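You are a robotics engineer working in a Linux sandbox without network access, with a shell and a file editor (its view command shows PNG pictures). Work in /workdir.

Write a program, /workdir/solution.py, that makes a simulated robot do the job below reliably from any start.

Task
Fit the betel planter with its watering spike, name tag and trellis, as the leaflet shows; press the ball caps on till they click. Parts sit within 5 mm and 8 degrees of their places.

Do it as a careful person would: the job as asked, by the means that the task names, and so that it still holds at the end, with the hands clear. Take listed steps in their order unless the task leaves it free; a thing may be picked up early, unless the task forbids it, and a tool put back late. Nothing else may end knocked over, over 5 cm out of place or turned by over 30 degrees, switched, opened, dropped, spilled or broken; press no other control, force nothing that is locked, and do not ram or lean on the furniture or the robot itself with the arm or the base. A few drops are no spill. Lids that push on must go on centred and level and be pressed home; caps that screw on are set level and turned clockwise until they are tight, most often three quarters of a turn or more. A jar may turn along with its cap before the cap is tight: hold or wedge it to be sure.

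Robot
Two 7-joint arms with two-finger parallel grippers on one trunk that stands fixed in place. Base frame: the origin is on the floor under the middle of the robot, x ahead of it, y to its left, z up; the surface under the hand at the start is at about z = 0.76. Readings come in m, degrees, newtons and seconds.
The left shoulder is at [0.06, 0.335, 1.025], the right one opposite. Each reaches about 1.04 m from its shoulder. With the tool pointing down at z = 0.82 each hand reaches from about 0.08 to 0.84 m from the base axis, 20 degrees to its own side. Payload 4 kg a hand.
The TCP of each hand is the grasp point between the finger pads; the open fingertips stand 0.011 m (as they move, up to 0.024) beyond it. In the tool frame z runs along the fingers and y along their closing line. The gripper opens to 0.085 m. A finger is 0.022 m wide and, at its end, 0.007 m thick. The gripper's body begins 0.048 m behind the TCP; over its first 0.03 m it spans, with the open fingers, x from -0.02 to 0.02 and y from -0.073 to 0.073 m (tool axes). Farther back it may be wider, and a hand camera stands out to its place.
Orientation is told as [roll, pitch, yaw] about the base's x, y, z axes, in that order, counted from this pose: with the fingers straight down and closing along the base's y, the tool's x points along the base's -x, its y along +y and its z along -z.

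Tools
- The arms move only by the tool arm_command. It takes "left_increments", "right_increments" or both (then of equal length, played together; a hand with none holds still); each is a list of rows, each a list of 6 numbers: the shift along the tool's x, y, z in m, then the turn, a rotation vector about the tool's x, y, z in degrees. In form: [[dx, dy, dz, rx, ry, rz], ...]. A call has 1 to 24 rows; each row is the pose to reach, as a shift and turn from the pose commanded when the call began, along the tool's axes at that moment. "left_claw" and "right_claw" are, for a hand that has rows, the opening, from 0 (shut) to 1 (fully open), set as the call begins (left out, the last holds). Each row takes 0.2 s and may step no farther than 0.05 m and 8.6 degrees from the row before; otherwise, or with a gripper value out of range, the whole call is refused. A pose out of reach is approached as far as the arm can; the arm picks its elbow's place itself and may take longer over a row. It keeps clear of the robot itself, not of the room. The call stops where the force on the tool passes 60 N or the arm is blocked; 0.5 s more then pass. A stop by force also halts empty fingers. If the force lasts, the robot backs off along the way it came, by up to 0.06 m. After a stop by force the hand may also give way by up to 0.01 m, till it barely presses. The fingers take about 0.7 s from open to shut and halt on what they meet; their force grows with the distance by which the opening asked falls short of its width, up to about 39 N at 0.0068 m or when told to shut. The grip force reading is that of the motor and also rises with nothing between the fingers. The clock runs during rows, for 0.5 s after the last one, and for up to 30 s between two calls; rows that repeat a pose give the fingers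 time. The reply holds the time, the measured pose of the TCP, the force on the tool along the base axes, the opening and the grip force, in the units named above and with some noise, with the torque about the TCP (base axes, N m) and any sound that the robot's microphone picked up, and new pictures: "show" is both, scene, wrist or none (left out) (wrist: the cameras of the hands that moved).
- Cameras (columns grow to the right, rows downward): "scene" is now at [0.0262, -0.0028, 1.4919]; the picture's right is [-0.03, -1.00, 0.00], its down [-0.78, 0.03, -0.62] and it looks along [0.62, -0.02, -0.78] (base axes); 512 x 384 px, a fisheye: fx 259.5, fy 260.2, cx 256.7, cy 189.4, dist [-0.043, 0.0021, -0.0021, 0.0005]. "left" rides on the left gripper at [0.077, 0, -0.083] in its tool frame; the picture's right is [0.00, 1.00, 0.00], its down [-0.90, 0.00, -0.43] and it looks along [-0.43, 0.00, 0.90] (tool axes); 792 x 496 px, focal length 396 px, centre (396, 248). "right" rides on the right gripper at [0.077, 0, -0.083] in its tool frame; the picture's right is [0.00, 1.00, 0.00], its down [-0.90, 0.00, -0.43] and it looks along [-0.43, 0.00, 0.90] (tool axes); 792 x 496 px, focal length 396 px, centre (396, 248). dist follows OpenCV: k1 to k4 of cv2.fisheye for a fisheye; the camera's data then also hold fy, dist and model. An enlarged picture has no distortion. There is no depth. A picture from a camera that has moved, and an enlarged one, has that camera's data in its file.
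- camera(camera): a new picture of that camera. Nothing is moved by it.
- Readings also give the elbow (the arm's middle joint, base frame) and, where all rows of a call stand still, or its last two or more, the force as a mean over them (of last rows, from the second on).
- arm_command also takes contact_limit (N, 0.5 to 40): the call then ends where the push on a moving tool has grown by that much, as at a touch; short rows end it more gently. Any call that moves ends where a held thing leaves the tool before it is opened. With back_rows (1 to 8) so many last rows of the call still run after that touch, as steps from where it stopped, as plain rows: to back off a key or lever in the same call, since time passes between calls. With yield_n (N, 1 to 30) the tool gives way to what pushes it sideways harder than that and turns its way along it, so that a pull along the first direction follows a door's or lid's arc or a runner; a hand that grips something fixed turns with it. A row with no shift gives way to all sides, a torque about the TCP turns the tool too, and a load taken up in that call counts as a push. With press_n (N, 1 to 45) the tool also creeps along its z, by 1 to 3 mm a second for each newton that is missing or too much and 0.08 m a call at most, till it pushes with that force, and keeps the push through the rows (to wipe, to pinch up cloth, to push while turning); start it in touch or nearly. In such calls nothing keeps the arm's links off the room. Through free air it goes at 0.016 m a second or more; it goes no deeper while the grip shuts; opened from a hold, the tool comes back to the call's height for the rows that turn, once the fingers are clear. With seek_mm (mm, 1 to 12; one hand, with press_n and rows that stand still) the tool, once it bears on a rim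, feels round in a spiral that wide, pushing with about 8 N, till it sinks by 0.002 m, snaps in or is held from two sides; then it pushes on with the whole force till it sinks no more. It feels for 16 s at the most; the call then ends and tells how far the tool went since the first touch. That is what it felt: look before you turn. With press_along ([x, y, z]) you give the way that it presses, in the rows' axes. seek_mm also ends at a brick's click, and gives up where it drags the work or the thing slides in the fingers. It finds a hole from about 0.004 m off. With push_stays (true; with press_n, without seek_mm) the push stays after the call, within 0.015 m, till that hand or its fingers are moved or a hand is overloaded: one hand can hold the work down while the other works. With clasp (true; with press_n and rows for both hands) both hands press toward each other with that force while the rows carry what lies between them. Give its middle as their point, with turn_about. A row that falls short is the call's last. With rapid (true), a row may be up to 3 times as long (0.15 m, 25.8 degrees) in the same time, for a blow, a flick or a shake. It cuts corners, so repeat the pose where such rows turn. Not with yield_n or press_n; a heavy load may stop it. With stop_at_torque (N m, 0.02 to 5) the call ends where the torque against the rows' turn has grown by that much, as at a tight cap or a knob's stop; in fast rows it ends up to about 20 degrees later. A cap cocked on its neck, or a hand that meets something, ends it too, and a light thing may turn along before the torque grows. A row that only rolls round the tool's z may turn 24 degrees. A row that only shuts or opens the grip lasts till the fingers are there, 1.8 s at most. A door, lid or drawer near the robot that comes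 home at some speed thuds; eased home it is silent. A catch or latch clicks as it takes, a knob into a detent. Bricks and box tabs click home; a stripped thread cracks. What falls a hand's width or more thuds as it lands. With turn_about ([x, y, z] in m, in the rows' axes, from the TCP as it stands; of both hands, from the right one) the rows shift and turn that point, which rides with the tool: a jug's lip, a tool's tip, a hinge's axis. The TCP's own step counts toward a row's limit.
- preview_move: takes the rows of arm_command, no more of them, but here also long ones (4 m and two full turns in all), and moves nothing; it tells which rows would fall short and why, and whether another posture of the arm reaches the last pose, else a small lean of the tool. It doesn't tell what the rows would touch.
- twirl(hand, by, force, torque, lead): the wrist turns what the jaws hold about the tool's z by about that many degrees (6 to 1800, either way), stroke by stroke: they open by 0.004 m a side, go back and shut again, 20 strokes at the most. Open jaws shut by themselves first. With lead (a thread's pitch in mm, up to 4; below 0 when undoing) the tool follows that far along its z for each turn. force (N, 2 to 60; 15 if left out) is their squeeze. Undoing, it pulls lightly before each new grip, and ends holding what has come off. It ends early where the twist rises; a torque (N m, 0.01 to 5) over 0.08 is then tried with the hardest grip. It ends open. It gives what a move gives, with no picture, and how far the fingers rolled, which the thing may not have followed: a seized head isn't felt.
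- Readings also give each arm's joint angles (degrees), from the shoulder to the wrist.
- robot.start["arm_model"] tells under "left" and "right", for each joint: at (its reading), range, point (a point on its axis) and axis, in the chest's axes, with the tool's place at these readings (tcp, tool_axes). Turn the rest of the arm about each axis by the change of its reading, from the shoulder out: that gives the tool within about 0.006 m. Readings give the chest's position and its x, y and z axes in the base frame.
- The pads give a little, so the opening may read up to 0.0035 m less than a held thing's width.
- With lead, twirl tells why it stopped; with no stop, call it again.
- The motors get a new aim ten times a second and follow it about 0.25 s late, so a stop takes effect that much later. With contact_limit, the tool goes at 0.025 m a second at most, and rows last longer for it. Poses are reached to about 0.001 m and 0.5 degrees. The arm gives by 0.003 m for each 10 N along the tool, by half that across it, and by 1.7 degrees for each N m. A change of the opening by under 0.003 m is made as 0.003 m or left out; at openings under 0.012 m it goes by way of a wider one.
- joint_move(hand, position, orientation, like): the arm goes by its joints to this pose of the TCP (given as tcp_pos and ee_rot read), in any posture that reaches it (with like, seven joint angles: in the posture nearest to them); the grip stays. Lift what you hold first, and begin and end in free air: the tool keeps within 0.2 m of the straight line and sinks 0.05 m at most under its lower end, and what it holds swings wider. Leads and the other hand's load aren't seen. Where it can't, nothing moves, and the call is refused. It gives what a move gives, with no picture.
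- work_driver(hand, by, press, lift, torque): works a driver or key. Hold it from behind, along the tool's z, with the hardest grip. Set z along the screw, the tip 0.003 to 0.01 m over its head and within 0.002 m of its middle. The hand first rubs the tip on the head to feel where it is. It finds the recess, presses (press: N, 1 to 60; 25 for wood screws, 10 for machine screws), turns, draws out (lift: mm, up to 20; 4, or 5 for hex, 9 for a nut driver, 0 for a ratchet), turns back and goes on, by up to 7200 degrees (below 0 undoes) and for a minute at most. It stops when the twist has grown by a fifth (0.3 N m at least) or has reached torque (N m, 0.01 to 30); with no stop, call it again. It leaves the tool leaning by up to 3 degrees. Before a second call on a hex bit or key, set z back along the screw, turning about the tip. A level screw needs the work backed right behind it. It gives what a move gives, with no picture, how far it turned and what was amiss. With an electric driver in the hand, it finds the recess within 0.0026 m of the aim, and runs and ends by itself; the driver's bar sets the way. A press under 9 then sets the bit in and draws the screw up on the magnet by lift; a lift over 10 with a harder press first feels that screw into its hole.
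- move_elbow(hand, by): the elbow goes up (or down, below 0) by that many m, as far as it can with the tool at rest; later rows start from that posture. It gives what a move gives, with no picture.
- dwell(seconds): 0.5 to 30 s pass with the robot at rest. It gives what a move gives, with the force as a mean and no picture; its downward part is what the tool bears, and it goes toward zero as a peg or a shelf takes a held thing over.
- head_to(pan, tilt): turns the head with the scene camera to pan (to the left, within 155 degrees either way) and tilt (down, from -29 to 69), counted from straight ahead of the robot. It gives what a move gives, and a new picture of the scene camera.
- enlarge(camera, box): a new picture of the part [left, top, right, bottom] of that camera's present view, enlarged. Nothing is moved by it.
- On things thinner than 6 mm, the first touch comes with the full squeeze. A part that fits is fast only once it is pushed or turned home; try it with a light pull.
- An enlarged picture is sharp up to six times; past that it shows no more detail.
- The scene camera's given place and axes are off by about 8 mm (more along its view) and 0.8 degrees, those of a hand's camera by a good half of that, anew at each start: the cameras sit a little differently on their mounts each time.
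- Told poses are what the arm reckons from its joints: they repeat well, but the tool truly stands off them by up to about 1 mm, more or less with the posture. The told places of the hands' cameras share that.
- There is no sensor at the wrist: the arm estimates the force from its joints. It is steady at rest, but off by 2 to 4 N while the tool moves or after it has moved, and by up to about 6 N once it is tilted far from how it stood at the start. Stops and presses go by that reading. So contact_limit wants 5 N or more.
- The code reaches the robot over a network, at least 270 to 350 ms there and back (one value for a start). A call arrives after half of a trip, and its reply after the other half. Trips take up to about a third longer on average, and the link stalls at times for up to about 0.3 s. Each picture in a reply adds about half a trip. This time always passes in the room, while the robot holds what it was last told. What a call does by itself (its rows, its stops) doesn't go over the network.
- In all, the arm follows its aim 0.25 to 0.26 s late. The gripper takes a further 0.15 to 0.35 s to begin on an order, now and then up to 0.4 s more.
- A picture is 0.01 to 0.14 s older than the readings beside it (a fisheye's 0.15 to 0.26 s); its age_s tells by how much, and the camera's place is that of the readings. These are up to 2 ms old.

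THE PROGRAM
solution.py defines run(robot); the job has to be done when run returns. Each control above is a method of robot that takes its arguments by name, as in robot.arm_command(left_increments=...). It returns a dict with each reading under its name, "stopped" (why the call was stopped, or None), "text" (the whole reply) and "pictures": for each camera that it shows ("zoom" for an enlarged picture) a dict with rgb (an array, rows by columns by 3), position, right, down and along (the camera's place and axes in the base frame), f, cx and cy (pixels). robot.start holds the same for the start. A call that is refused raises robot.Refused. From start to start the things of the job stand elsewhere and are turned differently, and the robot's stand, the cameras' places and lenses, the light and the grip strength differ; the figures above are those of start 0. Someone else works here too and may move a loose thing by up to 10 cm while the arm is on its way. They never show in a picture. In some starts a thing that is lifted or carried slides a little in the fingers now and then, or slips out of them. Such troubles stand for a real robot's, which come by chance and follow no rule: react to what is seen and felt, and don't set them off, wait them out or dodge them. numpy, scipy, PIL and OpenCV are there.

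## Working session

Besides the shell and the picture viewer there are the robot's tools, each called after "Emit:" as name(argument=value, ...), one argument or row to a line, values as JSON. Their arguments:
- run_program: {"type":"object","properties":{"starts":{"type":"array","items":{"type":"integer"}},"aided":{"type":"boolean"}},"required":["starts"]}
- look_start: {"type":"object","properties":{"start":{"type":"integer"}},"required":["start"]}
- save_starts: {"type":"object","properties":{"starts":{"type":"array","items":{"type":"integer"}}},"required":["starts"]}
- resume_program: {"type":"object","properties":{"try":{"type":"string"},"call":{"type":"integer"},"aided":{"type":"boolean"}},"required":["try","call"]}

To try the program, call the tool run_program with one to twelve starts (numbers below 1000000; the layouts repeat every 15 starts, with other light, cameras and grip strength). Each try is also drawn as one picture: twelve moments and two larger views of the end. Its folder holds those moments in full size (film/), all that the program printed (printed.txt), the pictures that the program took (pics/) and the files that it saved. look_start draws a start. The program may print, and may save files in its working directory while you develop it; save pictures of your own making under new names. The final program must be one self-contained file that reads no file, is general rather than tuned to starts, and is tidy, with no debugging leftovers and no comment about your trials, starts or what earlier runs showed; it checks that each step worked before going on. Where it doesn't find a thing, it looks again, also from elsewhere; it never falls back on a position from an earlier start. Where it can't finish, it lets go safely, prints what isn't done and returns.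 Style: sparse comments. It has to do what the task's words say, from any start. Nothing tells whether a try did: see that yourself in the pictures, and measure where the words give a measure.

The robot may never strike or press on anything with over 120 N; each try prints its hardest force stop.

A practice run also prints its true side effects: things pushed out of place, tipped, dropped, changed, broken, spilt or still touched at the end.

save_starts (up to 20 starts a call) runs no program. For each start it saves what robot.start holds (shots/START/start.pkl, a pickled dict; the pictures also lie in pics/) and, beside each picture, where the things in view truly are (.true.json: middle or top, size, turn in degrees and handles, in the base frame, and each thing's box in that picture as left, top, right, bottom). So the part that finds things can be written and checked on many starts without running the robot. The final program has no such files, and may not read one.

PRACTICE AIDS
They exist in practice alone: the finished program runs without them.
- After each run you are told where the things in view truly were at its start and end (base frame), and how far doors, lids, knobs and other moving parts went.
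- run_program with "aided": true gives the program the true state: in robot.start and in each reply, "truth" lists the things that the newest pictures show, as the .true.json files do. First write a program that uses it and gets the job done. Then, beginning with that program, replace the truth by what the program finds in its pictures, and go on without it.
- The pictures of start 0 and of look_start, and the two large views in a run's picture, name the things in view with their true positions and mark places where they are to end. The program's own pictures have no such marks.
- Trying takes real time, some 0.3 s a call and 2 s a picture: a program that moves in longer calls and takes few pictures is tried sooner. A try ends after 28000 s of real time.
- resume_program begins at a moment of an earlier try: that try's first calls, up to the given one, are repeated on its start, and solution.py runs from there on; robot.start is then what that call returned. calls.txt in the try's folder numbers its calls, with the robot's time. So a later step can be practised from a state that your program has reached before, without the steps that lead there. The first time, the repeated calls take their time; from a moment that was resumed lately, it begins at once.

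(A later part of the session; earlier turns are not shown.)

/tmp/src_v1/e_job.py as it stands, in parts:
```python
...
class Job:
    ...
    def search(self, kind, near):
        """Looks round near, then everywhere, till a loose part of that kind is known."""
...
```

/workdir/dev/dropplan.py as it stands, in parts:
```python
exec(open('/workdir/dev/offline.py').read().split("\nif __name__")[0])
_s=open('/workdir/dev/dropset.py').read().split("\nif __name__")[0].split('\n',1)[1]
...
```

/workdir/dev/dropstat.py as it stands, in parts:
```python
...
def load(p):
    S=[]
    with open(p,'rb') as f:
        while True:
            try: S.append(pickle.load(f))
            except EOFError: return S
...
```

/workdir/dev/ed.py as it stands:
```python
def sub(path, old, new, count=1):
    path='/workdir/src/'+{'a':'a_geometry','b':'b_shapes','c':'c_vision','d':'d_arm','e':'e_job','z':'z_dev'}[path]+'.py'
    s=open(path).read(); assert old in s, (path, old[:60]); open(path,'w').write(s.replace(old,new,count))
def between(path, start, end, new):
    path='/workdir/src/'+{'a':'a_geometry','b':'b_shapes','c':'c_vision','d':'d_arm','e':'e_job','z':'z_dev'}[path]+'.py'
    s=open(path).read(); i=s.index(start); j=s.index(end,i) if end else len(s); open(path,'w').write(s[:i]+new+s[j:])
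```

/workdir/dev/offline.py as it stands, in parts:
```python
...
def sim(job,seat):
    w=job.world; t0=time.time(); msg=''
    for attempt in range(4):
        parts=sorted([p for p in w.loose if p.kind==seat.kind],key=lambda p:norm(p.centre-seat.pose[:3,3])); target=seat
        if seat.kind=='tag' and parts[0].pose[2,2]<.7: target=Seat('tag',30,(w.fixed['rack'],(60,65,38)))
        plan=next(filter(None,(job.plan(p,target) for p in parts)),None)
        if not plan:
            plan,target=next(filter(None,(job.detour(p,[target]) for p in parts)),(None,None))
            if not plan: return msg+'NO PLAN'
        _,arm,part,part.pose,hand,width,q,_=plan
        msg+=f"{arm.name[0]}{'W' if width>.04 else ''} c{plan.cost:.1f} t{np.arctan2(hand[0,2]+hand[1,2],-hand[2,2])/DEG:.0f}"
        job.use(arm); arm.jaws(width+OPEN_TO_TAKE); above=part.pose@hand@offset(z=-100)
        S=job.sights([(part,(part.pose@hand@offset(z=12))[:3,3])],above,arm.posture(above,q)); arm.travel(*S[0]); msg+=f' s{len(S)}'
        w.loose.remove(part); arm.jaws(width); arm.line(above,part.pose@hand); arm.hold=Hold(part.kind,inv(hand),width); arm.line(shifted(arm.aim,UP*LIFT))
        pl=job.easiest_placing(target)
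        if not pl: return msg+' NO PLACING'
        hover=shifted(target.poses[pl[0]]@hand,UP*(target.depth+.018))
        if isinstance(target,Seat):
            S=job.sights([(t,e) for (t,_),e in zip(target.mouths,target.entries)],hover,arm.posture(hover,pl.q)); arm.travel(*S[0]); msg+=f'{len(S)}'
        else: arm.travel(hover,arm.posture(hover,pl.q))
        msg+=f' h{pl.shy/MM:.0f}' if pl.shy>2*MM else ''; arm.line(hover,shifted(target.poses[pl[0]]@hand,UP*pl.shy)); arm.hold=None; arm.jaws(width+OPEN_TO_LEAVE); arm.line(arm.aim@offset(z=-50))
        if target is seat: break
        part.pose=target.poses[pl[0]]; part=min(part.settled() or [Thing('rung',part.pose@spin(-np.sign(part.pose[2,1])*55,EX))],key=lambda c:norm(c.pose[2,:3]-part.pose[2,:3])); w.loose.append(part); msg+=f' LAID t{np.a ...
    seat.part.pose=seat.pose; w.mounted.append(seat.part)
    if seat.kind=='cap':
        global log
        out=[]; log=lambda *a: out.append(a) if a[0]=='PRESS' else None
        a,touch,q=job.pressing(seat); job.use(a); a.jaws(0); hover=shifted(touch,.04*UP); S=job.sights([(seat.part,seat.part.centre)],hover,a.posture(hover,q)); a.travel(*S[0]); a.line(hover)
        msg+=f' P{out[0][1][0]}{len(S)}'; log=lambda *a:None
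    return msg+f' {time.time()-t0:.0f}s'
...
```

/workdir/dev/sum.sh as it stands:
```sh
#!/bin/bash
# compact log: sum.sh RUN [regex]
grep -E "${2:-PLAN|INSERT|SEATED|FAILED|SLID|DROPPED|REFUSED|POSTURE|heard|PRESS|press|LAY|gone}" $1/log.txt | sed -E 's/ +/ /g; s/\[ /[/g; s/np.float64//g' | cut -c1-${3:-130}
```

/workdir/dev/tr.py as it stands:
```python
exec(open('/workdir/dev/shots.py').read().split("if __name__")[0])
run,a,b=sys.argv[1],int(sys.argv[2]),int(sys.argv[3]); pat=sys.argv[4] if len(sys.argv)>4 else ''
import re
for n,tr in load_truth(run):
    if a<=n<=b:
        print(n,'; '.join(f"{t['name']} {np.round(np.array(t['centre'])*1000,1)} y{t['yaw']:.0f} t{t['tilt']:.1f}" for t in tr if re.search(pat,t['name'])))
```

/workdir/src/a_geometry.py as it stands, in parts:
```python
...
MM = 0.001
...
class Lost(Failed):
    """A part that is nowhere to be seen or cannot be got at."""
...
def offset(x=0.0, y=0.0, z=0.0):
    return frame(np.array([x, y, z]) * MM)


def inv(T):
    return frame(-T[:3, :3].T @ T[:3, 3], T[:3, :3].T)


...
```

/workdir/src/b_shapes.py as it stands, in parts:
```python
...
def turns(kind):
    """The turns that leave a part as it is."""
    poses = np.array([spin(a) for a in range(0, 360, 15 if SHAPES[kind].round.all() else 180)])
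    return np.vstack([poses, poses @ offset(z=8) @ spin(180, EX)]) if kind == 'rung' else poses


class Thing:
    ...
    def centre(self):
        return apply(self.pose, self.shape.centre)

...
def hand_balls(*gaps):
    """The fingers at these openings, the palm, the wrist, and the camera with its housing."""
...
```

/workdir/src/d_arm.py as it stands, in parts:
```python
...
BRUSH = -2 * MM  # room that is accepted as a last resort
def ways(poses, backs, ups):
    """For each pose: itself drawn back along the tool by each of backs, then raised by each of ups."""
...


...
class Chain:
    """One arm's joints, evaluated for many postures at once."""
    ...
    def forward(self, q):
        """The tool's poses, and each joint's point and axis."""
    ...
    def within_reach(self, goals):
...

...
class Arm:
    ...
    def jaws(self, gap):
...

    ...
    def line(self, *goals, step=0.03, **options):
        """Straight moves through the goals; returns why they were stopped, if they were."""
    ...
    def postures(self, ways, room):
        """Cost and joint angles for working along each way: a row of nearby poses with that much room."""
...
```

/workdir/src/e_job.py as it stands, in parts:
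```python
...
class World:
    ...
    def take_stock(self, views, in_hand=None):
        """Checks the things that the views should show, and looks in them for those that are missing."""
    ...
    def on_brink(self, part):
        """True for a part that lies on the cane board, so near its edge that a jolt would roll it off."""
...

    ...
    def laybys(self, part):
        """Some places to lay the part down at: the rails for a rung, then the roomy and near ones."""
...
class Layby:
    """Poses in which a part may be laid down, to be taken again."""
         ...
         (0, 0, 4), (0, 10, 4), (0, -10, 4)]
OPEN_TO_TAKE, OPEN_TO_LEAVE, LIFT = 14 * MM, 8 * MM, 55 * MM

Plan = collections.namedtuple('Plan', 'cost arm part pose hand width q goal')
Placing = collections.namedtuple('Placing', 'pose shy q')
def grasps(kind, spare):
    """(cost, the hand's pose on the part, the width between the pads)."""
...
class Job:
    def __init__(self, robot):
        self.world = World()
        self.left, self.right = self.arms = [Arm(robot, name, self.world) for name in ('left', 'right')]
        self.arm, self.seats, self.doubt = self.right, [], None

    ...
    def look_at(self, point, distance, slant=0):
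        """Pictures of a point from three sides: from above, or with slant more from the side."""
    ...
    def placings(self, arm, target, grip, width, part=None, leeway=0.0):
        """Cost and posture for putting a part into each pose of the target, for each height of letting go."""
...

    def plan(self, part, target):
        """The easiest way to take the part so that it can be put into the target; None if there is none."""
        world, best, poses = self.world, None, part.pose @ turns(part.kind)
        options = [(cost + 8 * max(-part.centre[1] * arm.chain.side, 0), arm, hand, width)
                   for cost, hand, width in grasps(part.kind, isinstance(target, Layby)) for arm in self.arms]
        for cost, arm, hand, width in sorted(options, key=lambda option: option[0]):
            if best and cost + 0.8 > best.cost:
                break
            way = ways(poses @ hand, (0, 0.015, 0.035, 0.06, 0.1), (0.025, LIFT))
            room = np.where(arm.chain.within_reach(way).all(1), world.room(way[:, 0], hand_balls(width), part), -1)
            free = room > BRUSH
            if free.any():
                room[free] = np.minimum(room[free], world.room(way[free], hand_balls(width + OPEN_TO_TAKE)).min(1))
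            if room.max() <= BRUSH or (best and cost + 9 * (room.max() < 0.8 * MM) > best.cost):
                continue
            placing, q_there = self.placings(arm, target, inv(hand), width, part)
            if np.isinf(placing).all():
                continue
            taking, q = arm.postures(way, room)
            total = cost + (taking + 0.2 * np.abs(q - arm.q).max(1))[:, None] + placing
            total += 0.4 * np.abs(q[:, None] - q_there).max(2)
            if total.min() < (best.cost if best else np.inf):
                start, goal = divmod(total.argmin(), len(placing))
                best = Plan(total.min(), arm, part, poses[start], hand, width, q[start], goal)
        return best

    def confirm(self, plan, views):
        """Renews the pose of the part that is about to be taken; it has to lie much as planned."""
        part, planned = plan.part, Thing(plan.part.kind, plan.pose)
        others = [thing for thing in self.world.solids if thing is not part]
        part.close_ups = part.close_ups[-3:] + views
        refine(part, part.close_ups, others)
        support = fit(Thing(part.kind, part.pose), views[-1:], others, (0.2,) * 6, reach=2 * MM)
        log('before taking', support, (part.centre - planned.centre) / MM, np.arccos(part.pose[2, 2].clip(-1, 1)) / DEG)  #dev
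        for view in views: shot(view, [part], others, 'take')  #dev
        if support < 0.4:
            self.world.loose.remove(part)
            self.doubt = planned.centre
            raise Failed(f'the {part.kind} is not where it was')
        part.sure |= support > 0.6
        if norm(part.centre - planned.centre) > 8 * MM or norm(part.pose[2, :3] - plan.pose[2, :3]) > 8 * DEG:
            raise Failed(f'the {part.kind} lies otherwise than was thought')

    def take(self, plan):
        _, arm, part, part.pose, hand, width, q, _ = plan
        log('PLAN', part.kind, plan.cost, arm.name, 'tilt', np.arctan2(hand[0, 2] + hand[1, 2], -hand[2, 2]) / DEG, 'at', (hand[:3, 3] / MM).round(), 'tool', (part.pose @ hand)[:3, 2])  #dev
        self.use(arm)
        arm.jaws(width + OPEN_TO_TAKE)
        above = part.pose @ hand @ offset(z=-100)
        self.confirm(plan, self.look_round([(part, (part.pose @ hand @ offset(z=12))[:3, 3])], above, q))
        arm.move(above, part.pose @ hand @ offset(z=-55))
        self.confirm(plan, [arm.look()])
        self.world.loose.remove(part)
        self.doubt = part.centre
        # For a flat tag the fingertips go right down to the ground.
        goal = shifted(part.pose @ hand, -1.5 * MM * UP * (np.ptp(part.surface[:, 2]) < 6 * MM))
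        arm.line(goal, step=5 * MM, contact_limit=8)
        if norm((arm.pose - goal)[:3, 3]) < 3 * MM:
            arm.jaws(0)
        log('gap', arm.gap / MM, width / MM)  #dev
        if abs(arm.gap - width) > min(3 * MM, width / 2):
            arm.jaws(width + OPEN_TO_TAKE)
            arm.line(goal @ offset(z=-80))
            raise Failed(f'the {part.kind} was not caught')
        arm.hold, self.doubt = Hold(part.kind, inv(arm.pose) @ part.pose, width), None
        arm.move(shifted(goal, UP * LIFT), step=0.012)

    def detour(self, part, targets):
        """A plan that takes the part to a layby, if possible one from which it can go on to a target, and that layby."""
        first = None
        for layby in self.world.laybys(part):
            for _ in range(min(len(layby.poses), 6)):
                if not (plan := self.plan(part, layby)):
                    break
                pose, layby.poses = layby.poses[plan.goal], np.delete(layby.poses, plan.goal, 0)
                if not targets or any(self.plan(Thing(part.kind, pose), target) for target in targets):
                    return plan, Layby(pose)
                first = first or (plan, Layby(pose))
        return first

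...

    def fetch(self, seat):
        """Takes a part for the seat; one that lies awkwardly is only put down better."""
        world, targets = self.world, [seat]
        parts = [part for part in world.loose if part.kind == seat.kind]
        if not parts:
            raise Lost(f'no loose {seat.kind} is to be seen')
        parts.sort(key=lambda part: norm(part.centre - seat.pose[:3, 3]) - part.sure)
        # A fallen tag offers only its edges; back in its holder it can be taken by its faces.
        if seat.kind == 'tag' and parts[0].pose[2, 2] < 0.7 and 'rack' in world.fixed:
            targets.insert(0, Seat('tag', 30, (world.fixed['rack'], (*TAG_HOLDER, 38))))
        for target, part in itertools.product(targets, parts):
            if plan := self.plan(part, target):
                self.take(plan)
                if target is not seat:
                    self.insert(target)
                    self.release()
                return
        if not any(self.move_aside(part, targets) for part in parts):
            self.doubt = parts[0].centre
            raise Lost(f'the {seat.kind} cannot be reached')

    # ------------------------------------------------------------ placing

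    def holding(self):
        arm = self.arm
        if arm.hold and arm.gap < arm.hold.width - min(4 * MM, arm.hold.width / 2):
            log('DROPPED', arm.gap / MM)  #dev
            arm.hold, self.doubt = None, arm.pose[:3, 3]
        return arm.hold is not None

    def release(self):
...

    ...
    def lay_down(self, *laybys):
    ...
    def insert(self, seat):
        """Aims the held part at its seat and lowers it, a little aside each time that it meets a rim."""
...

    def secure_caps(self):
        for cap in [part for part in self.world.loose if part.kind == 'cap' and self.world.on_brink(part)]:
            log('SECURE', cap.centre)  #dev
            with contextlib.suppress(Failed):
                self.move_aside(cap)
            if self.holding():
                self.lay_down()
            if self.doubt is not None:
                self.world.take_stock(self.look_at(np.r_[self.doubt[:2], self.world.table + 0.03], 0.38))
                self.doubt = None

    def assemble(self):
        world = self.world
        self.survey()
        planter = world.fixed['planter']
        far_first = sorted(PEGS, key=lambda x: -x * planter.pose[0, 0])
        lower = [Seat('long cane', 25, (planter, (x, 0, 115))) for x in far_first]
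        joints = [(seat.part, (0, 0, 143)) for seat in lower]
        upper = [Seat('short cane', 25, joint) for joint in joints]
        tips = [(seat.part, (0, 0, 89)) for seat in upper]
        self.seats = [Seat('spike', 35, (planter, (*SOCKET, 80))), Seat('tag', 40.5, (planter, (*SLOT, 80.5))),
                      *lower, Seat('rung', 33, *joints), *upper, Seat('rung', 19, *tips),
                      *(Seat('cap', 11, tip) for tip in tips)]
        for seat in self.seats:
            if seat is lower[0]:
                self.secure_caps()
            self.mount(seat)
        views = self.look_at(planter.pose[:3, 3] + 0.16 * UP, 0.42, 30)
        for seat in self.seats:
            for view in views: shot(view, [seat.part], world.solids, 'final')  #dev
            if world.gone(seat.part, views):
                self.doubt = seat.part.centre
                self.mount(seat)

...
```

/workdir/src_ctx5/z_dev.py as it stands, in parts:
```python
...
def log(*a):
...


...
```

```bash
cd /workdir && python - <<'E'
import pickle
f=open('runs/027_start76/calls.pkl','rb')
while True:
    try: n,name,kw,r=pickle.load(f)
    except EOFError: break
    if n in (450,452,453,473): print(n,name,kw,r['text'][:700].replace('\n',' | '),'\n')
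E
sed -n '/^\[44[2-9]/p;/^\[45[0-4]/p' runs/027_start76/log.txt | cut -c1-170; grep -c PRACTICE runs/027_start76/log.txt; dev/sum.sh runs/027_start76 "PRACTICE|SECURE|LAY|PLAN" 120 | head -30; python dev/shots.py runs/027_start76 449 451 take 0.05
```

```text
450 arm_command {} time: 935.6 | left_tcp_pos: [0.7038, 0.3491, 0.8276] | left_ee_rot: [17.7, -41.6, -116.9] | left_force: [0.8, 0.4, 1.3] | left_moment: [0.01, 0.19, -0.17] | left_finger_gap: 0.0367 | left_gripper_force: 0.0 | left_joint angles: [-28.7, 74.0, -31.1, 39.9, -12.7, 83.3, -51.5] | left_elbow: [0.4109, 0.5291, 1.1439] | right_tcp_pos: [0.3007, -0.5791, 1.1001] | right_ee_rot: [-0.1, 5.0, 125.0] | right_force: [-1.1, -1.2, 0.6] | right_moment: [0.29, -0.25, 0.18] | right_finger_gap: 0.0505 | right_gripper_force: 0.0 | right_joint angles: [-49.2, 1.2, -3.7, 95.6, 0.8, 78.3, -9.6] | right_elbow: [0.061, -0.3401, 1.4449] | left joints allow a turn about the tool's z of: [250.0, -130.0] | chest position: [-0.0, 0.0001, 1.0246] | chest axes 

452 arm_command {'contact_limit': 8} time: 939.5 | left_tcp_pos: [0.7033, 0.3113, 0.7911] | left_ee_rot: [17.6, -41.5, -116.8] | left_force: [2.4, 2.0, 6.6] | left_moment: [0.2, 0.7, -0.31] | left_finger_gap: 0.0367 | left_gripper_force: 0.8 | left_joint angles: [-27.1, 75.3, -32.5, 45.3, -11.6, 75.8, -51.6] | left_elbow: [0.4191, 0.5211, 1.135] | right_tcp_pos: [0.3007, -0.579, 1.1001] | right_ee_rot: [-0.1, 5.0, 125.0] | right_force: [-1.1, -1.4, 0.5] | right_moment: [0.35, -0.24, 0.19] | right_finger_gap: 0.0505 | right_gripper_force: 0.0 | right_joint angles: [-49.2, 1.2, -3.7, 95.6, 0.8, 78.3, -9.7] | right_elbow: [0.061, -0.3401, 1.4449] | left joints allow a turn about the tool's z of: [250.0, -140.0] | chest position: [-0.0001, 0.0001, 1.0246] | chest axes: 

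453 arm_command {'left_claw': 0.4305882352941176} time: 940.5 | left_tcp_pos: [0.7033, 0.3112, 0.7911] | left_ee_rot: [17.6, -41.5, -116.8] | left_force: [2.4, 2.0, 6.3] | left_mean force: [2.39, 1.99, 6.28] | left_moment: [0.19, 0.72, -0.29] | left_finger_gap: 0.0367 | left_gripper_force: 0.0 | left_joint angles: [-27.1, 75.3, -32.5, 45.3, -11.6, 75.8, -51.6] | left_elbow: [0.4191, 0.5211, 1.135] | right_tcp_pos: [0.3007, -0.579, 1.1001] | right_ee_rot: [-0.1, 5.0, 125.0] | right_force: [-1.1, -1.4, 0.4] | right_mean force: [-1.15, -1.22, 0.49] | right_moment: [0.32, -0.24, 0.18] | right_finger_gap: 0.0505 | right_gripper_force: 0.0 | right_joint angles: [-49.2, 1.2, -3.7, 95.6, 0.8, 78.3, -9.7] | right_elbow: [0.061, -0.3401, 1.4449] | left joints allow a turn about the tool' 

473 arm_command {'contact_limit': 8} time: 982.5 | left_tcp_pos: [0.703, 0.311, 0.791] | left_ee_rot: [17.4, -41.5, -116.8] | left_force: [0.4, 1.8, 6.8] | left_moment: [0.33, 0.54, -0.01] | left_finger_gap: 0.0372 | left_gripper_force: 0.2 | left_joint angles: [-26.9, 75.3, -31.9, 45.1, -12.0, 76.1, -51.5] | left_elbow: [0.4192, 0.5191, 1.135] | right_tcp_pos: [0.3007, -0.579, 1.1001] | right_ee_rot: [-0.1, 5.0, 125.0] | right_force: [-0.6, -0.9, 1.3] | right_moment: [0.26, -0.16, -0.01] | right_finger_gap: 0.0505 | right_gripper_force: 0.1 | right_joint angles: [-49.2, 1.2, -3.7, 95.6, 0.8, 78.3, -9.7] | right_elbow: [0.061, -0.3401, 1.4449] | left joints allow a turn about the tool's z of: [250.0, -140.0] | chest position: [-0.0001, 0.0001, 1.0246] | chest axes: 

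[442   920s] SEATED rung 0.9 0.86 1.85
[442   920s] PLAN cap 17.59 left tilt 100.0 at [-17.   0.  12.] tool [-0.   -0.7  -0.71]
[443   924s] sights [-33.   8.  -8.] [ 24. -46.  48.]
[443   924s] travel left 25 2 3 [-43.  35.  -4.  -6. -22.   7. -66.] [-36.  70. -35.  48. -10.  82. -51.]
[449   933s] before taking 0.78 [-0.11 -0.76  0.48] 141.0
[451   936s] before taking 0.81 [-0.18 -0.77  0.46] 141.0
[452   940s] gap 36.7 22.6
[454   942s] FAILED the cap was not caught
5
[36 82s] PLAN spike 2.91 right tilt 10.0 at [-2. 0. 67.] tool [0.13 0.11 -0.99]
[47 132s] PRACTICE DROP spike [0.67 -0.18 0.91]
[59 158s] PLAN spike 3.72 right tilt -10.0 at [2. -0. 67.] tool [0.62 -0.64 -0.45]
[86 219s] PLAN tag 5.56 left tilt 50.0 at [-13. 0. 79.] tool [0.03 -0.77 -0.64]
[105 263s] PRACTICE DROP tag [0.63 -0.24 0.93]
[115 280s] PLAN tag 16.74 right tilt 120.0 at [-0. -26. 10.] tool [0.27 0.42 -0.87]
[126 324s] PLAN tag 15.73 right tilt 120.0 at [-0. -26. 10.] tool [0.04 0.4 -0.92]
[136 359s] LAY DOWN [0.55 0.27 0.8 ] [1. -0. 0.]
[151 388s] PLAN tag 15.19 left tilt 70.0 at [-0. -24. 66.] tool [-0.34 0.01 -0.94]
[191 468s] PLAN tag 5.58 left tilt 50.0 at [-13. 0. 79.] tool [0.03 -0.77 -0.64]
[216 518s] SECURE [0.63 0.5 0.78]
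[216 518s] PLAN cap 4.33 left tilt -70.0 at [19. -0. 22.] tool [0.49 -0.04 -0.87]
[223 532s] PLAN long cane 0.93 left tilt 20.0 at [-4. 0. 111.] tool [0.33 -0.09 -0.94]
[246 568s] PLAN long cane 0.56 left tilt 0.0 at [0. 0. 111.] tool [-0. -0. -1.]
[259 590s] PRACTICE DROP long cane [0.63 0.35 0.96]
[271 614s] PLAN long cane 0.55 left tilt 0.0 at [0. 0. 111.] tool [-0. -0. -1.]
[292 648s] PLAN rung 4.49 left tilt 30.0 at [-5. 0. 22.] tool [0.02 -0.5 -0.87]
[305 676s] PRACTICE DROP rung [0.58 -0.16 0.89]
[314 694s] PLAN rung 7.0 left tilt 10.0 at [2. -0. 27.] tool [0.01 -0.17 -0.98]
[342 746s] PLAN short cane 1.87 left tilt -30.0 at [6. -0. 71.] tool [-0.13 0.48 -0.87]
[354 767s] PRACTICE DROP short cane [0.56 0.29 0.92]
[366 794s] PLAN short cane 1.73 left tilt -30.0 at [6. -0. 71.] tool [0.25 -0.43 -0.87]
[390 833s] PLAN short cane 0.72 left tilt 10.0 at [-2. 0. 72.] tool [-0. 0.17 -0.98]
[413 872s] PLAN rung 3.95 left tilt 20.0 at [-2. 0. 23.] tool [0.01 -0.34 -0.94]
[442 920s] PLAN cap 17.59 left tilt 100.0 at [-17. 0. 12.] tool [-0. -0.7 -0.71]
[464 963s] PLAN cap 17.89 left tilt 100.0 at [-17. 0. 12.] tool [-0.01 -0.7 -0.71]
[485 1006s] PLAN cap 17.97 left tilt 100.0 at [-17. 0. 12.] tool [-0.01 -0.7 -0.71]
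[506 1049s] PLAN cap 17.81 left tilt 100.0 at [-17. 0. 12.] tool [-0.01 -0.7 -0.71]
[527 1092s] PLAN cap 17.85 left tilt 100.0 at [-17. 0. 12.] tool [-0.01 -0.71 -0.71]
[548 1135s] PLAN cap 17.79 left tilt 100.0 at [-17. 0. 12.] tool [-0.01 -0.7 -0.71]
```

```bash
cd /workdir && sed -n '/^\[21[6-9]/p;/^\[22[0-3]/p' runs/027_start76/log.txt | cut -c1-150; grep -n "find cap" runs/027_start76/log.txt | head -5 | cut -c1-150; python dev/tr.py runs/027_start76 215 260 cap | head -12; sed -n '/^\[1[2-9][0-9]/p;/^\[2[0-3][0-9]/p' runs/027_start75/log.txt | grep -E "PLAN|INSERT|SEATED|measure|FAILED|gap|in hand" | cut -c1-140 | head -50
```

```text
[216   518s] SEATED tag 0.84 3.16 1.26
[216   518s] SECURE [0.63 0.5  0.78]
[216   518s] PLAN cap 4.33 left tilt -70.0 at [19. -0. 22.] tool [ 0.49 -0.04 -0.87]
[217   523s] sights [23. 46. 31.] [ 13. -31.   9.]
[217   523s] travel left 25 2 3 [-22. -11.  20. -14. -17.  29. -26.] [-52.  34. -31. 100.   2.  24.   2.]
[223   532s] before taking 0.81 [ 0.52 -1.3   0.35] 80.23
[223   532s] PLAN long cane 0.93 left tilt 20.0 at [ -4.   0. 111.] tool [ 0.33 -0.09 -0.94]
21:[ 36    82s] find cap 0.85 [702.3 298.3 775. ] t141 0.72 [632.3 498.2 779.2] t96
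274:[464   963s] find cap 0.86 [702.3 297.9 774.6] t141
285:[485  1006s] find cap 0.85 [702.4 298.  774.3] t141
296:[506  1049s] find cap 0.85 [702.3 298.1 774.8] t141
307:[527  1092s] find cap 0.86 [702.3 298.  774.7] t141
215 ball cap [703. 298. 775.] y-10 t141.0; ball cap [634. 497. 779.] y-101 t96.0
216 ball cap [703. 298. 775.] y-10 t141.0; ball cap [634. 497. 779.] y-101 t96.0
217 ball cap [703. 298. 775.] y-10 t141.0; ball cap [634. 497. 779.] y-101 t96.0
218 ball cap [703. 298. 775.] y-10 t141.0; ball cap [634. 497. 779.] y-101 t96.0
219 ball cap [703. 298. 775.] y-10 t141.0; ball cap [634. 497. 779.] y-101 t96.0
220 ball cap [703. 298. 775.] y-10 t141.0; ball cap [634. 497. 779.] y-101 t96.0
221 ball cap [703. 298. 775.] y-10 t141.0; ball cap [634. 497. 779.] y-101 t96.0
222 ball cap [703. 298. 775.] y-10 t141.0; ball cap [634. 497. 779.] y-101 t96.0
223 ball cap [703. 298. 775.] y-10 t141.0; ball cap [634. 497. 779.] y-101 t96.0
224 ball cap [703. 298. 775.] y-10 t141.0; ball cap [634. 497. 779.] y-101 t96.0
225 ball cap [703. 298. 775.] y-10 t141.0; ball cap [634. 497. 779.] y-101 t96.0
226 ball cap [703. 298. 775.] y-10 t141.0; ball cap [634. 497. 779.] y-101 t96.0
[143   356s] SEATED tag 0.05 -0.86 0.9
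[153   383s] PLAN tag 17.81 right tilt -90.0 at [ 0. 20. 74.] tool [-0. -0. -1.]
[163   414s] gap 46.1 46.0
[172   444s] measure planter 0.57 [8.36 1.86 0.86] [0.25 0.01 0.26]
[174   446s] in hand 0.69 [0.28 0.27 0.13] [ 0.18 -0.04 -0.04]
[176   450s] INSERT tag [0. 0.] high 32.87 [-0.12 -0.07]
[179   454s] INSERT tag [ 0.  -0.6] high 32.97 [0.28 0.23]
[182   459s] INSERT tag [0.  0.6] high 39.07 [-0.22 -0.57]
[185   463s] INSERT tag [ 0.  -1.2] high 33.07 [0.78 1.23]
[188   467s] INSERT tag [0.  1.2] high 38.97 [-1.42 -1.17]
[191   471s] INSERT tag [0.  1.8] high 38.87 [-1.92 -0.97]
[194   476s] INSERT tag [ 0.  -1.8] high 32.87 [1.78 1.53]
[197   480s] INSERT tag [-4.  0.] high 38.77 [ 1.58 -4.07]
[200   484s] INSERT tag [4. 0.] high 38.77 [-2.12  3.73]
[203   488s] INSERT tag [-4.  -0.6] high 32.77 [ 2.48 -2.67]
[206   492s] INSERT tag [4.  0.6] high 38.77 [-2.42  2.23]
[209   496s] INSERT tag [ 4.  -0.6] high 32.67 [-2.12  4.13]
[212   501s] INSERT tag [-4.   0.6] high 38.87 [ 1.98 -3.77]
[215   504s] INSERT tag [0.  2.4] high 38.97 [-2.42 -1.17]
[218   509s] INSERT tag [ 0.  -2.4] high 33.07 [1.88 1.33]
[221   513s] INSERT tag [-4.  -1.2] high 32.77 [ 2.98 -3.17]
[224   518s] INSERT tag [ 4.  -1.2] high 32.87 [-1.22  4.43]
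[226   520s] FAILED the tag does not go in
```

```bash
cd /workdir && python - <<'E'
exec(open('dev/ed.py').read())
sub('e',"OPEN_TO_TAKE, OPEN_TO_LEAVE, LIFT = 14 * MM, 8 * MM, 55 * MM\n","OPEN_TO_TAKE, OPEN_TO_LEAVE, LIFT = 14 * MM, 8 * MM, 55 * MM\nEASY = 11  # a plan that costs more is cramped or has gone wrong before\n")
sub('e',"self.arm, self.seats, self.doubt = self.right, [], None","self.arm, self.seats, self.doubt, self.misses = self.right, [], None, []")
between('e',"    def plan(self, part, target):","    def confirm(",'''    def plan(self, part, target, limit):
        """The easiest way to take the part so that it can be put into the target; None if all cost over the limit."""
        world, best, poses = self.world, None, part.pose @ turns(part.kind)
        options = [(cost + 8 * max(-part.centre[1] * arm.chain.side, 0), arm, hand, width)
                   for cost, hand, width in grasps(part.kind, isinstance(target, Layby)) for arm in self.arms]
        for cost, arm, hand, width in sorted(options, key=lambda option: option[0]):
            if cost + 0.8 > limit:
                break
            way = ways(poses @ hand, (0, 0.015, 0.035, 0.06, 0.1), (0.025, LIFT))
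            room = np.where(arm.chain.within_reach(way).all(1), world.room(way[:, 0], hand_balls(width), part), -1)
            free = room > BRUSH
            if free.any():
                room[free] = np.minimum(room[free], world.room(way[free], hand_balls(width + OPEN_TO_TAKE)).min(1))
            if room.max() <= BRUSH or cost + 9 * (room.max() < 0.8 * MM) > limit:
                continue
            placing, q_there = self.placings(arm, target, inv(hand), width, part)
            if np.isinf(placing).all():
                continue
            taking, q = arm.postures(way, room)
            for miss in self.misses:
                apart = np.abs(way[:, 0] - miss)
                taking += 4 * ((apart[:, :3, 3].max(1) < 0.02) & (apart[:, :3, :3].max((1, 2)) < 0.3))
            total = cost + (taking + 0.2 * np.abs(q - arm.q).max(1))[:, None] + placing
            total += 0.4 * np.abs(q[:, None] - q_there).max(2)
            if total.min() < limit:
                limit, (start, goal) = total.min(), divmod(total.argmin(), len(placing))
                best = Plan(arm, part, poses[start], hand, width, q[start], goal)
        if best: self.cost = limit  #dev
        return best

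''')
sub('e',"Plan = collections.namedtuple('Plan', 'cost arm part pose hand width q goal')","Plan = collections.namedtuple('Plan', 'arm part pose hand width q goal')")
sub('e',"_, arm, part, part.pose, hand, width, q, _ = plan","arm, part, part.pose, hand, width, q, _ = plan")
sub('e',"log('PLAN', part.kind, plan.cost,","log('PLAN', part.kind, self.cost,")
sub('e',"""            arm.jaws(width + OPEN_TO_TAKE)
            arm.line(goal @ offset(z=-80))
""","""            self.misses.append(goal)
            arm.jaws(width + OPEN_TO_TAKE)
            arm.line(goal @ offset(z=-80))
""")
between('e',"    def detour(self, part, targets):","    def fetch(",'''    def detour(self, part, targets, limit):
        """A plan that takes the part to a layby from which it can go on to a target, and that layby.

        Without a limit, any layby will do in the end.
        """
        first = None
        for layby in self.world.laybys(part):
            for _ in range(min(len(layby.poses), 6)):
                if not (plan := self.plan(part, layby, limit)):
                    break
                pose, layby.poses = layby.poses[plan.goal], np.delete(layby.poses, plan.goal, 0)
                if not targets or any(self.plan(Thing(part.kind, pose), target, limit) for target in targets):
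                    return plan, Layby(pose)
                first = first or (plan, Layby(pose))
        return first if np.isinf(limit) else None

    def move_aside(self, part, targets, limit):
        """Lays the part down where it is free and easy to take; False if there is no way to."""
        detour = self.detour(part, targets, limit)
        if detour:
            self.take(detour[0])
            self.lay_down(detour[1])
        return bool(detour)

''')
between('e',"        for target, part in itertools.product(targets, parts):","    # ------------------------------------------------------------ placing",'''        for limit in (EASY, np.inf):
            for target, part in itertools.product(targets, parts):
                if plan := self.plan(part, target, limit):
                    self.take(plan)
                    if target is not seat:
                        self.insert(target)
                        self.release()
                    return
            if any(self.move_aside(part, targets, limit) for part in parts):
                return
        self.doubt = parts[0].centre
        raise Lost(f'the {seat.kind} cannot be reached')

''')
between('e',"    def secure_caps(self):","    def assemble(",'''    def secure_caps(self):
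        world = self.world
        for _ in range(5):
            for cap in [part for part in world.loose if part.kind == 'cap' and world.on_brink(part)][:1]:
                log('SECURE', cap.centre)  #dev
                with contextlib.suppress(Failed):
                    if not self.move_aside(cap, (), EASY):
                        return
                if self.holding():
                    self.lay_down()
                if self.doubt is not None:
                    world.take_stock(self.look_at(np.r_[self.doubt[:2], world.table + 0.03], 0.38))
                    self.doubt = None

''')
s=open('dev/offline.py').read()
s=s.replace("""        plan=next(filter(None,(job.plan(p,target) for p in parts)),None)
        if not plan:
            plan,target=next(filter(None,(job.detour(p,[target]) for p in parts)),(None,None))
            if not plan: return msg+'NO PLAN'
        _,arm,part""","""        for limit in (EASY,np.inf):
            plan=next(filter(None,(job.plan(p,target,limit) for p in parts)),None)
            if plan: break
            plan,t2=next(filter(None,(job.detour(p,[target],limit) for p in parts)),(None,None))
            if plan: target=t2; break
        if not plan: return msg+'NO PLAN'
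        arm,part""").replace("plan.cost","job.cost")
open('dev/offline.py','w').write(s)
E
(timeout 560 python dev/offline.py 0 1 3 4 5 6 7 > /tmp/o1.txt 2>&1 &) ; timeout 560 python dev/dropplan.py 60.6 61.5 62.0 70.7 70.8 71.8 74.1 74.5 74.6 2>&1 | cut -c1-200;  cut -c1-330 /tmp/o1.txt
```

```text
60.6 short cane 90 l c4.3 t90 s2 LAID t90 l c4.2 t70 s22 16s T17
61.5 short cane 90 l c16.3 t90 s22 58s T59
62.0 spike 73 r c15.2 t70 s22 58s T59
70.7 short cane 90 l c15.9 t90 s22 67s T68
70.8 cap 78 r c4.5 t90 s2 LAID t96 l c4.5 t90 s22 Pl2 72s T73
   noroute True [ -5.  60. -21.  47.  17.  72.  20.] [ 97.  93. 100. 111.   1.   9. -89.] [[0.74, 0.3, 0.85], [0.6, 0.1, 1.1]] [{}, {}]
71.8 cap 142 FAILED the left arm has no free way T35
74.1 tag 90 rW c13.5 t-90 s2 LAID t90 rW c13.5 t60 s22 LAID t0 r c1.8 t40 s22 76s T77
74.5 short cane 90 l c5.1 t-110 s2 LAID t90 l c4.8 t-90 s22 21s T21
74.6 short cane 90 r c4.6 t-60 s2 LAID t90 r c4.5 t-70 s22 16s T17
0 [ 0.61 -0.05] -61 spike:r c0.9 t10 s22 2s | tag:r c1.8 t10 s22 3s | long :l c1.2 t20 s22 1s | long :l c0.6 t0 s22 1s | rung:r c1.8 t10 s22 1s | short:l c2.0 t-30 s22 1s | short:l c0.8 t10 s22 1s | rung:r c4.6 t50 s22 3s | cap:l c4.9 t-70 s22 Pr2 6s | cap:l c4.5 t70 s22 Pl2 4s
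1 [0.65 0.05] 134 spike:r c3.0 t10 s22 h14 8s | tag:l c5.6 t50 s22 5s | long :l c1.0 t20 s22 1s | long :l c0.6 t0 s22 1s | rung:l c4.3 t20 s24 2s | short:l c1.8 t-30 s22 1s | short:l c0.8 t10 s22 1s | rung:l c3.8 t20 s24 1s | cap:l c4.4 t60 s22 Pl2 5s | cap:l c4.2 t140 s2 LAID t96 l c4.3 t90 s22 Pl2 10s
3 [0.76 0.03] -17 spike:r c1.4 t30 s22 2s | tag:rW c7.2 t40 s22 3s | long :l c2.2 t-40 s22 1s | long :l c1.2 t10 s22 1s | rung:r c4.1 t40 s24 2s | short:l c2.5 t-50 s22 2s | short:l c1.2 t20 s22 0s | rung:r c3.9 t50 s24 3s | cap:l c4.4 t60 s22 Pl2 4s | cap:l c4.7 t90 s22 Pl2 3s
4 [0.63 0.06] -150 spike:r c2.1 t40 s22 3s | tag:r c1.9 t20 s22 3s | long :l c0.7 t10 s22 1s | long :l c0.6 t10 s22 1s | rung:r c2.5 t20 s24 2s | short:l c1.0 t20 s22 1s | short:l c0.6 t10 s22 1s | rung:r c2.6 t20 s24 2s | cap:l c4.2 t-50 s22 Pl2 3s | cap:l c4.8 t-70 s22 Pl2 5s
5 [0.71 0.11] 34 spike:r c1.7 t30 s22 2s | tag:r c6.3 t30 s22 h26 13s | long :l c1.0 t20 s22 1s | long :l c0.6 t10 s22 4s | rung:r c2.8 t30 s24 2s | short:l c1.9 t-30 s22 1s | short:l c1.1 t10 s22 1s | rung:r c3.0 t40 s24 2s | cap:l c4.6 t70 s22 Pl2 4s | cap:l c4.9 t90 s22 Pl2 4s
6 [0.66 0.16] -16 spike:l c0.8 t10 s22 2s | tag:rW c6.4 t30 s22 10s | long :l c1.2 t10 s22 1s | long :l c0.6 t10 s22 1s | rung:l c3.0 t20 s24 2s | short:l c1.1 t20 s22 1s | short:l c0.8 t0 s22 1s | rung:l c2.8 t10 s24 1s | cap:l c4.4 t-50 s22 Pl2 3s | cap:l c4.6 t60 s22 Pl2 3s
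7 [0.6  0.06] -139 spike:r c1.4 t20 s22 2s | tag:r c2.0 t40 s22 3s | long :l c0.6 t10 s22 1s | long :l c0.6 t0 s22 3s | rung:r c2.0 t10 s24 1s | short:l c0.8 t10 s22 0s | short:l c0.7 t10 s22 1s | rung:r c2.3 t20 s24 2s | cap:l c4.9 t80 s22 Pl2 5s | cap:l c3.2 t40 s22 Pl2 3s
```

```bash
cd /workdir && cat > dev/elbows.py <<'E'
exec(open('/workdir/dev/load.py').read())
import re
st=pickle.load(open('/workdir/shots/0/start.pkl','rb')); ch={n:Chain(st,n) for n in('left','right')}
print(np.degrees(ch['left'].low).round(),np.degrees(ch['left'].high).round())
ok=[]
for run in sorted(glob.glob('runs/02[2-9]_*')+glob.glob('runs/03*')):
    if not os.path.exists(run+'/log.txt'): continue
    name=None
    for l in open(run+'/log.txt'):
        m=re.search(r'travel (\w+)',l)
        if m: name=m.group(1)
        if 'REFUSED' in l:
            a,b=[np.radians(np.array(x.split(),float)) for x in re.findall(r'\[([-\d. ]+)\]',l.split('REFUSED')[1])]
            T,P,_=ch[name].forward(np.array([a,b])); s=ch[name].side
            print(run[5:],l[:5],name[0],np.degrees(b).round(),'elbow',(P[0,3]*[1,s,1]).round(2),(P[1,3]*[1,s,1]).round(2),'tool',(T[1,:3,3]*[1,s,1]).round(2))
    f=open(run+'/calls.pkl','rb')
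    while True:
        try: n,nm,kw,r=pickle.load(f)
        except EOFError: break
        if nm=='joint_move' and n>36: ok.append([*(np.array(r[kw['hand']+'_elbow'])*[1,ch[kw['hand']].side,1]),*r[kw['hand']+'_joint angles']])
ok=np.array(ok); print(len(ok)); 
for p in (0,0.1,0.5,2,50,98,99.5,99.9,100): print(p,np.percentile(ok,p,axis=0).round(2))
E
grep -q "import os" dev/load.py || sed -i '1i import os' dev/elbows.py; python dev/elbows.py 2>&1 | cut -c1-190
```

```text
[-175. -126. -175.    2. -175. -117. -175.] [175. 126. 175. 145. 175. 117. 175.]
Traceback (most recent call last):
  File "/workdir/dev/elbows.py", line 14, in <module>
    a,b=[np.radians(np.array(x.split(),float)) for x in re.findall(r'\[([-\d. ]+)\]',l.split('REFUSED')[1])]
    ^^^
ValueError: not enough values to unpack (expected 2, got 0)
```

```bash
cd /workdir && sed -i "s/if 'REFUSED' in l:/if re.search(r'REFUSED \\\\[.*\\\\] \\\\[',l):/" dev/elbows.py && python dev/elbows.py 2>&1 | cut -c1-190
```

```text
[-175. -126. -175.    2. -175. -117. -175.] [175. 126. 175. 145. 175. 117. 175.]
024_start27 [ 93  r [ 99.  59.  62. 102.  12.  19. -74.] elbow [0.05 0.   1.29] [ 0.01 -0.03  1.24] tool [ 0.53 -0.05  0.9 ]
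024_start27 [ 94  r [ 99.  59.  62. 102.  12.  19. -74.] elbow [0.05 0.   1.29] [ 0.01 -0.03  1.24] tool [ 0.53 -0.05  0.9 ]
024_start27 [ 95  r [ 97.  56.  58. 100.  14.  24. -71.] elbow [0.05 0.   1.29] [ 0.03 -0.02  1.26] tool [ 0.52 -0.05  0.9 ]
024_start30 [294  l [73. 79. 35. 27. 65. 89. 79.] elbow [ 0.21 -0.01  1.21] [ 0.19 -0.06  1.1 ] tool [ 0.61 -0.18  1.09]
024_start30 [307  l [100.  61.  38.  61.  63.  97.  68.] elbow [ 0.15 -0.07  1.13] [ 0.   -0.04  1.23] tool [ 0.39 -0.15  1.16]
024_start39 [276  l [-25.  93. -86.  56. -30.  50. 115.] elbow [0.42 0.49 1.17] [0.44 0.52 1.01] tool [0.78 0.07 1.09]
024_start39 [277  l [-25.  93. -86.  56. -30.  50. 115.] elbow [0.42 0.49 1.17] [0.44 0.52 1.01] tool [0.78 0.07 1.09]
024_start39 [278  l [-24.  81. -78.  52. -26.  60. 101.] elbow [0.42 0.49 1.17] [0.43 0.51 1.1 ] tool [0.74 0.06 1.13]
024_start41 [298  l [62. 58. 30. 81. 74. 84. 48.] elbow [0.22 0.11 1.35] [0.23 0.02 1.24] tool [0.64 0.16 1.09]
025_start50 [ 56  r [108.  69.  76. 110.  12.   3. -87.] elbow [ 0.1  -0.02  1.25] [-0.05 -0.05  1.17] tool [ 0.53 -0.07  0.95]
025_start50 [ 58  r [108.  69.  76. 110.  12.   3. -87.] elbow [ 0.02 -0.05  1.21] [-0.05 -0.05  1.17] tool [ 0.53 -0.07  0.95]
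025_start50 [ 98  r [108.  69.  76. 110.  12.   3. -87.] elbow [ 0.1  -0.02  1.26] [-0.05 -0.05  1.17] tool [ 0.53 -0.07  0.95]
025_start50 [100  r [108.  69.  76. 110.  12.   3. -87.] elbow [ 0.03 -0.05  1.21] [-0.05 -0.05  1.17] tool [ 0.53 -0.07  0.95]
025_start50 [123  r [108.  69.  76. 110.  12.   3. -87.] elbow [ 0.14 -0.    1.27] [-0.05 -0.05  1.17] tool [ 0.53 -0.07  0.95]
025_start50 [125  r [108.  69.  76. 110.  12.   3. -87.] elbow [ 0.06 -0.04  1.22] [-0.05 -0.05  1.17] tool [ 0.53 -0.07  0.95]
025_start50 [148  r [108.  69.  76. 110.  12.   3. -87.] elbow [ 0.14 -0.    1.27] [-0.05 -0.05  1.17] tool [ 0.53 -0.07  0.95]
025_start50 [150  r [108.  69.  76. 110.  12.   3. -87.] elbow [ 0.05 -0.04  1.22] [-0.05 -0.05  1.17] tool [ 0.53 -0.07  0.95]
025_start50 [174  r [108.  69.  76. 110.  12.   3. -87.] elbow [ 0.1  -0.03  1.24] [-0.05 -0.05  1.17] tool [ 0.53 -0.07  0.95]
025_start50 [175  r [108.  69.  76. 110.  12.   3. -87.] elbow [ 0.1  -0.03  1.24] [-0.05 -0.05  1.17] tool [ 0.53 -0.07  0.95]
025_start50 [177  r [108.  69.  76. 110.  12.   3. -87.] elbow [ 0.02 -0.05  1.2 ] [-0.05 -0.05  1.17] tool [ 0.53 -0.07  0.95]
025_start50 [200  r [108.  69.  76. 110.  12.   3. -87.] elbow [ 0.14 -0.    1.27] [-0.05 -0.05  1.17] tool [ 0.53 -0.07  0.95]
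025_start50 [202  r [108.  69.  76. 110.  12.   3. -87.] elbow [ 0.05 -0.04  1.22] [-0.05 -0.05  1.17] tool [ 0.53 -0.07  0.95]
025_start50 [225  r [108.  69.  76. 110.  12.   3. -87.] elbow [ 0.14 -0.    1.27] [-0.05 -0.05  1.17] tool [ 0.53 -0.07  0.95]
025_start50 [227  r [108.  69.  76. 110.  12.   3. -87.] elbow [ 0.05 -0.04  1.22] [-0.05 -0.05  1.17] tool [ 0.53 -0.07  0.95]
025_start50 [250  r [108.  69.  76. 110.  12.   3. -87.] elbow [ 0.14 -0.    1.27] [-0.05 -0.05  1.17] tool [ 0.53 -0.07  0.95]
025_start50 [252  r [108.  69.  76. 110.  12.   3. -87.] elbow [ 0.05 -0.04  1.22] [-0.05 -0.05  1.17] tool [ 0.53 -0.07  0.95]
025_start50 [275  r [108.  69.  76. 110.  12.   3. -87.] elbow [ 0.14 -0.    1.27] [-0.05 -0.05  1.17] tool [ 0.53 -0.07  0.95]
025_start50 [277  r [108.  69.  76. 110.  12.   3. -87.] elbow [ 0.05 -0.04  1.22] [-0.05 -0.05  1.17] tool [ 0.53 -0.07  0.95]
025_start50 [300  r [108.  69.  76. 110.  12.   3. -87.] elbow [ 0.14 -0.    1.27] [-0.05 -0.05  1.17] tool [ 0.53 -0.07  0.95]
025_start50 [302  r [108.  69.  76. 110.  12.   3. -87.] elbow [ 0.05 -0.04  1.22] [-0.05 -0.05  1.17] tool [ 0.53 -0.07  0.95]
025_start50 [325  r [108.  69.  76. 110.  12.   3. -87.] elbow [ 0.14 -0.    1.27] [-0.05 -0.05  1.17] tool [ 0.53 -0.07  0.95]
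025_start50 [327  r [108.  69.  76. 110.  12.   3. -87.] elbow [ 0.06 -0.04  1.22] [-0.05 -0.05  1.17] tool [ 0.53 -0.07  0.95]
025_start57 [164  l [ 103.   76.   62.   82.   24.   26. -105.] elbow [ 0.06 -0.02  1.26] [-0.02 -0.07  1.12] tool [ 0.51 -0.21  0.88]
025_start57 [166  l [ 103.   76.   62.   82.   24.   26. -105.] elbow [ 0.02 -0.05  1.19] [-0.02 -0.07  1.12] tool [ 0.51 -0.21  0.88]
025_start57 [167  l [100.  71.  59.  84.  24.  28. -94.] elbow [ 0.02 -0.05  1.19] [-0.   -0.06  1.16] tool [ 0.53 -0.18  0.88]
027_start75 [264  r [107.  72.  64. 111.   2.  28. -99.] elbow [0.12 0.03 1.31] [-0.05 -0.06  1.15] tool [0.45 0.06 0.83]
027_start75 [266  r [107.  73.  65. 111.  -2.  28. -96.] elbow [ 0.05 -0.03  1.24] [-0.05 -0.06  1.14] tool [0.45 0.07 0.83]
027_start80 [ 58  r [107.  69.  76. 110.  10.   3. -86.] elbow [ 0.1  -0.02  1.25] [-0.05 -0.05  1.17] tool [ 0.54 -0.06  0.95]
027_start80 [ 60  r [107.  69.  76. 110.  10.   3. -86.] elbow [ 0.03 -0.05  1.21] [-0.05 -0.05  1.17] tool [ 0.54 -0.06  0.95]
027_start83 [482  l [-42. -60. -60. 116. -28.  33. -23.] elbow [-0.17  0.25  1.37] [-0.22  0.09  1.23] tool [0.38 0.04 1.17]
027_start83 [484  l [-42. -60. -60. 116. -28.  33. -23.] elbow [-0.21  0.18  1.31] [-0.22  0.09  1.23] tool [0.38 0.04 1.17]
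6224
0 [  -0.21   -0.09    1.01 -118.6   -46.6  -117.3    17.    -91.2   -99.1  -160.8 ]
0.1 [  -0.05   -0.07    1.08 -100.42   -6.31 -113.85   20.2   -76.78  -74.29 -154.83]
0.5 [   0.02   -0.04    1.12  -89.45    0.8  -104.99   24.01  -43.28  -33.59 -141.28]
2 [   0.06    0.06    1.18  -75.6     1.1   -86.9    32.8   -15.82   -2.55 -124.45]
50 [  0.24   0.34   1.38  -4.55  31.7  -25.4   81.9   12.9   63.3   -7.25]
98 [  0.4    0.61   1.45  66.85  68.36  33.81 122.81  60.81  97.25  99.75]
99.5 [  0.43   0.69   1.45  87.97  77.08  54.81 128.79  82.47 103.79 135.  ]
99.9 [  0.45   0.7    1.45  94.88  83.76  68.86 136.41  89.21 108.86 149.53]
100 [  0.45   0.74   1.45  98.8   91.2   83.7  139.7   93.6  114.9  158.5 ]
```

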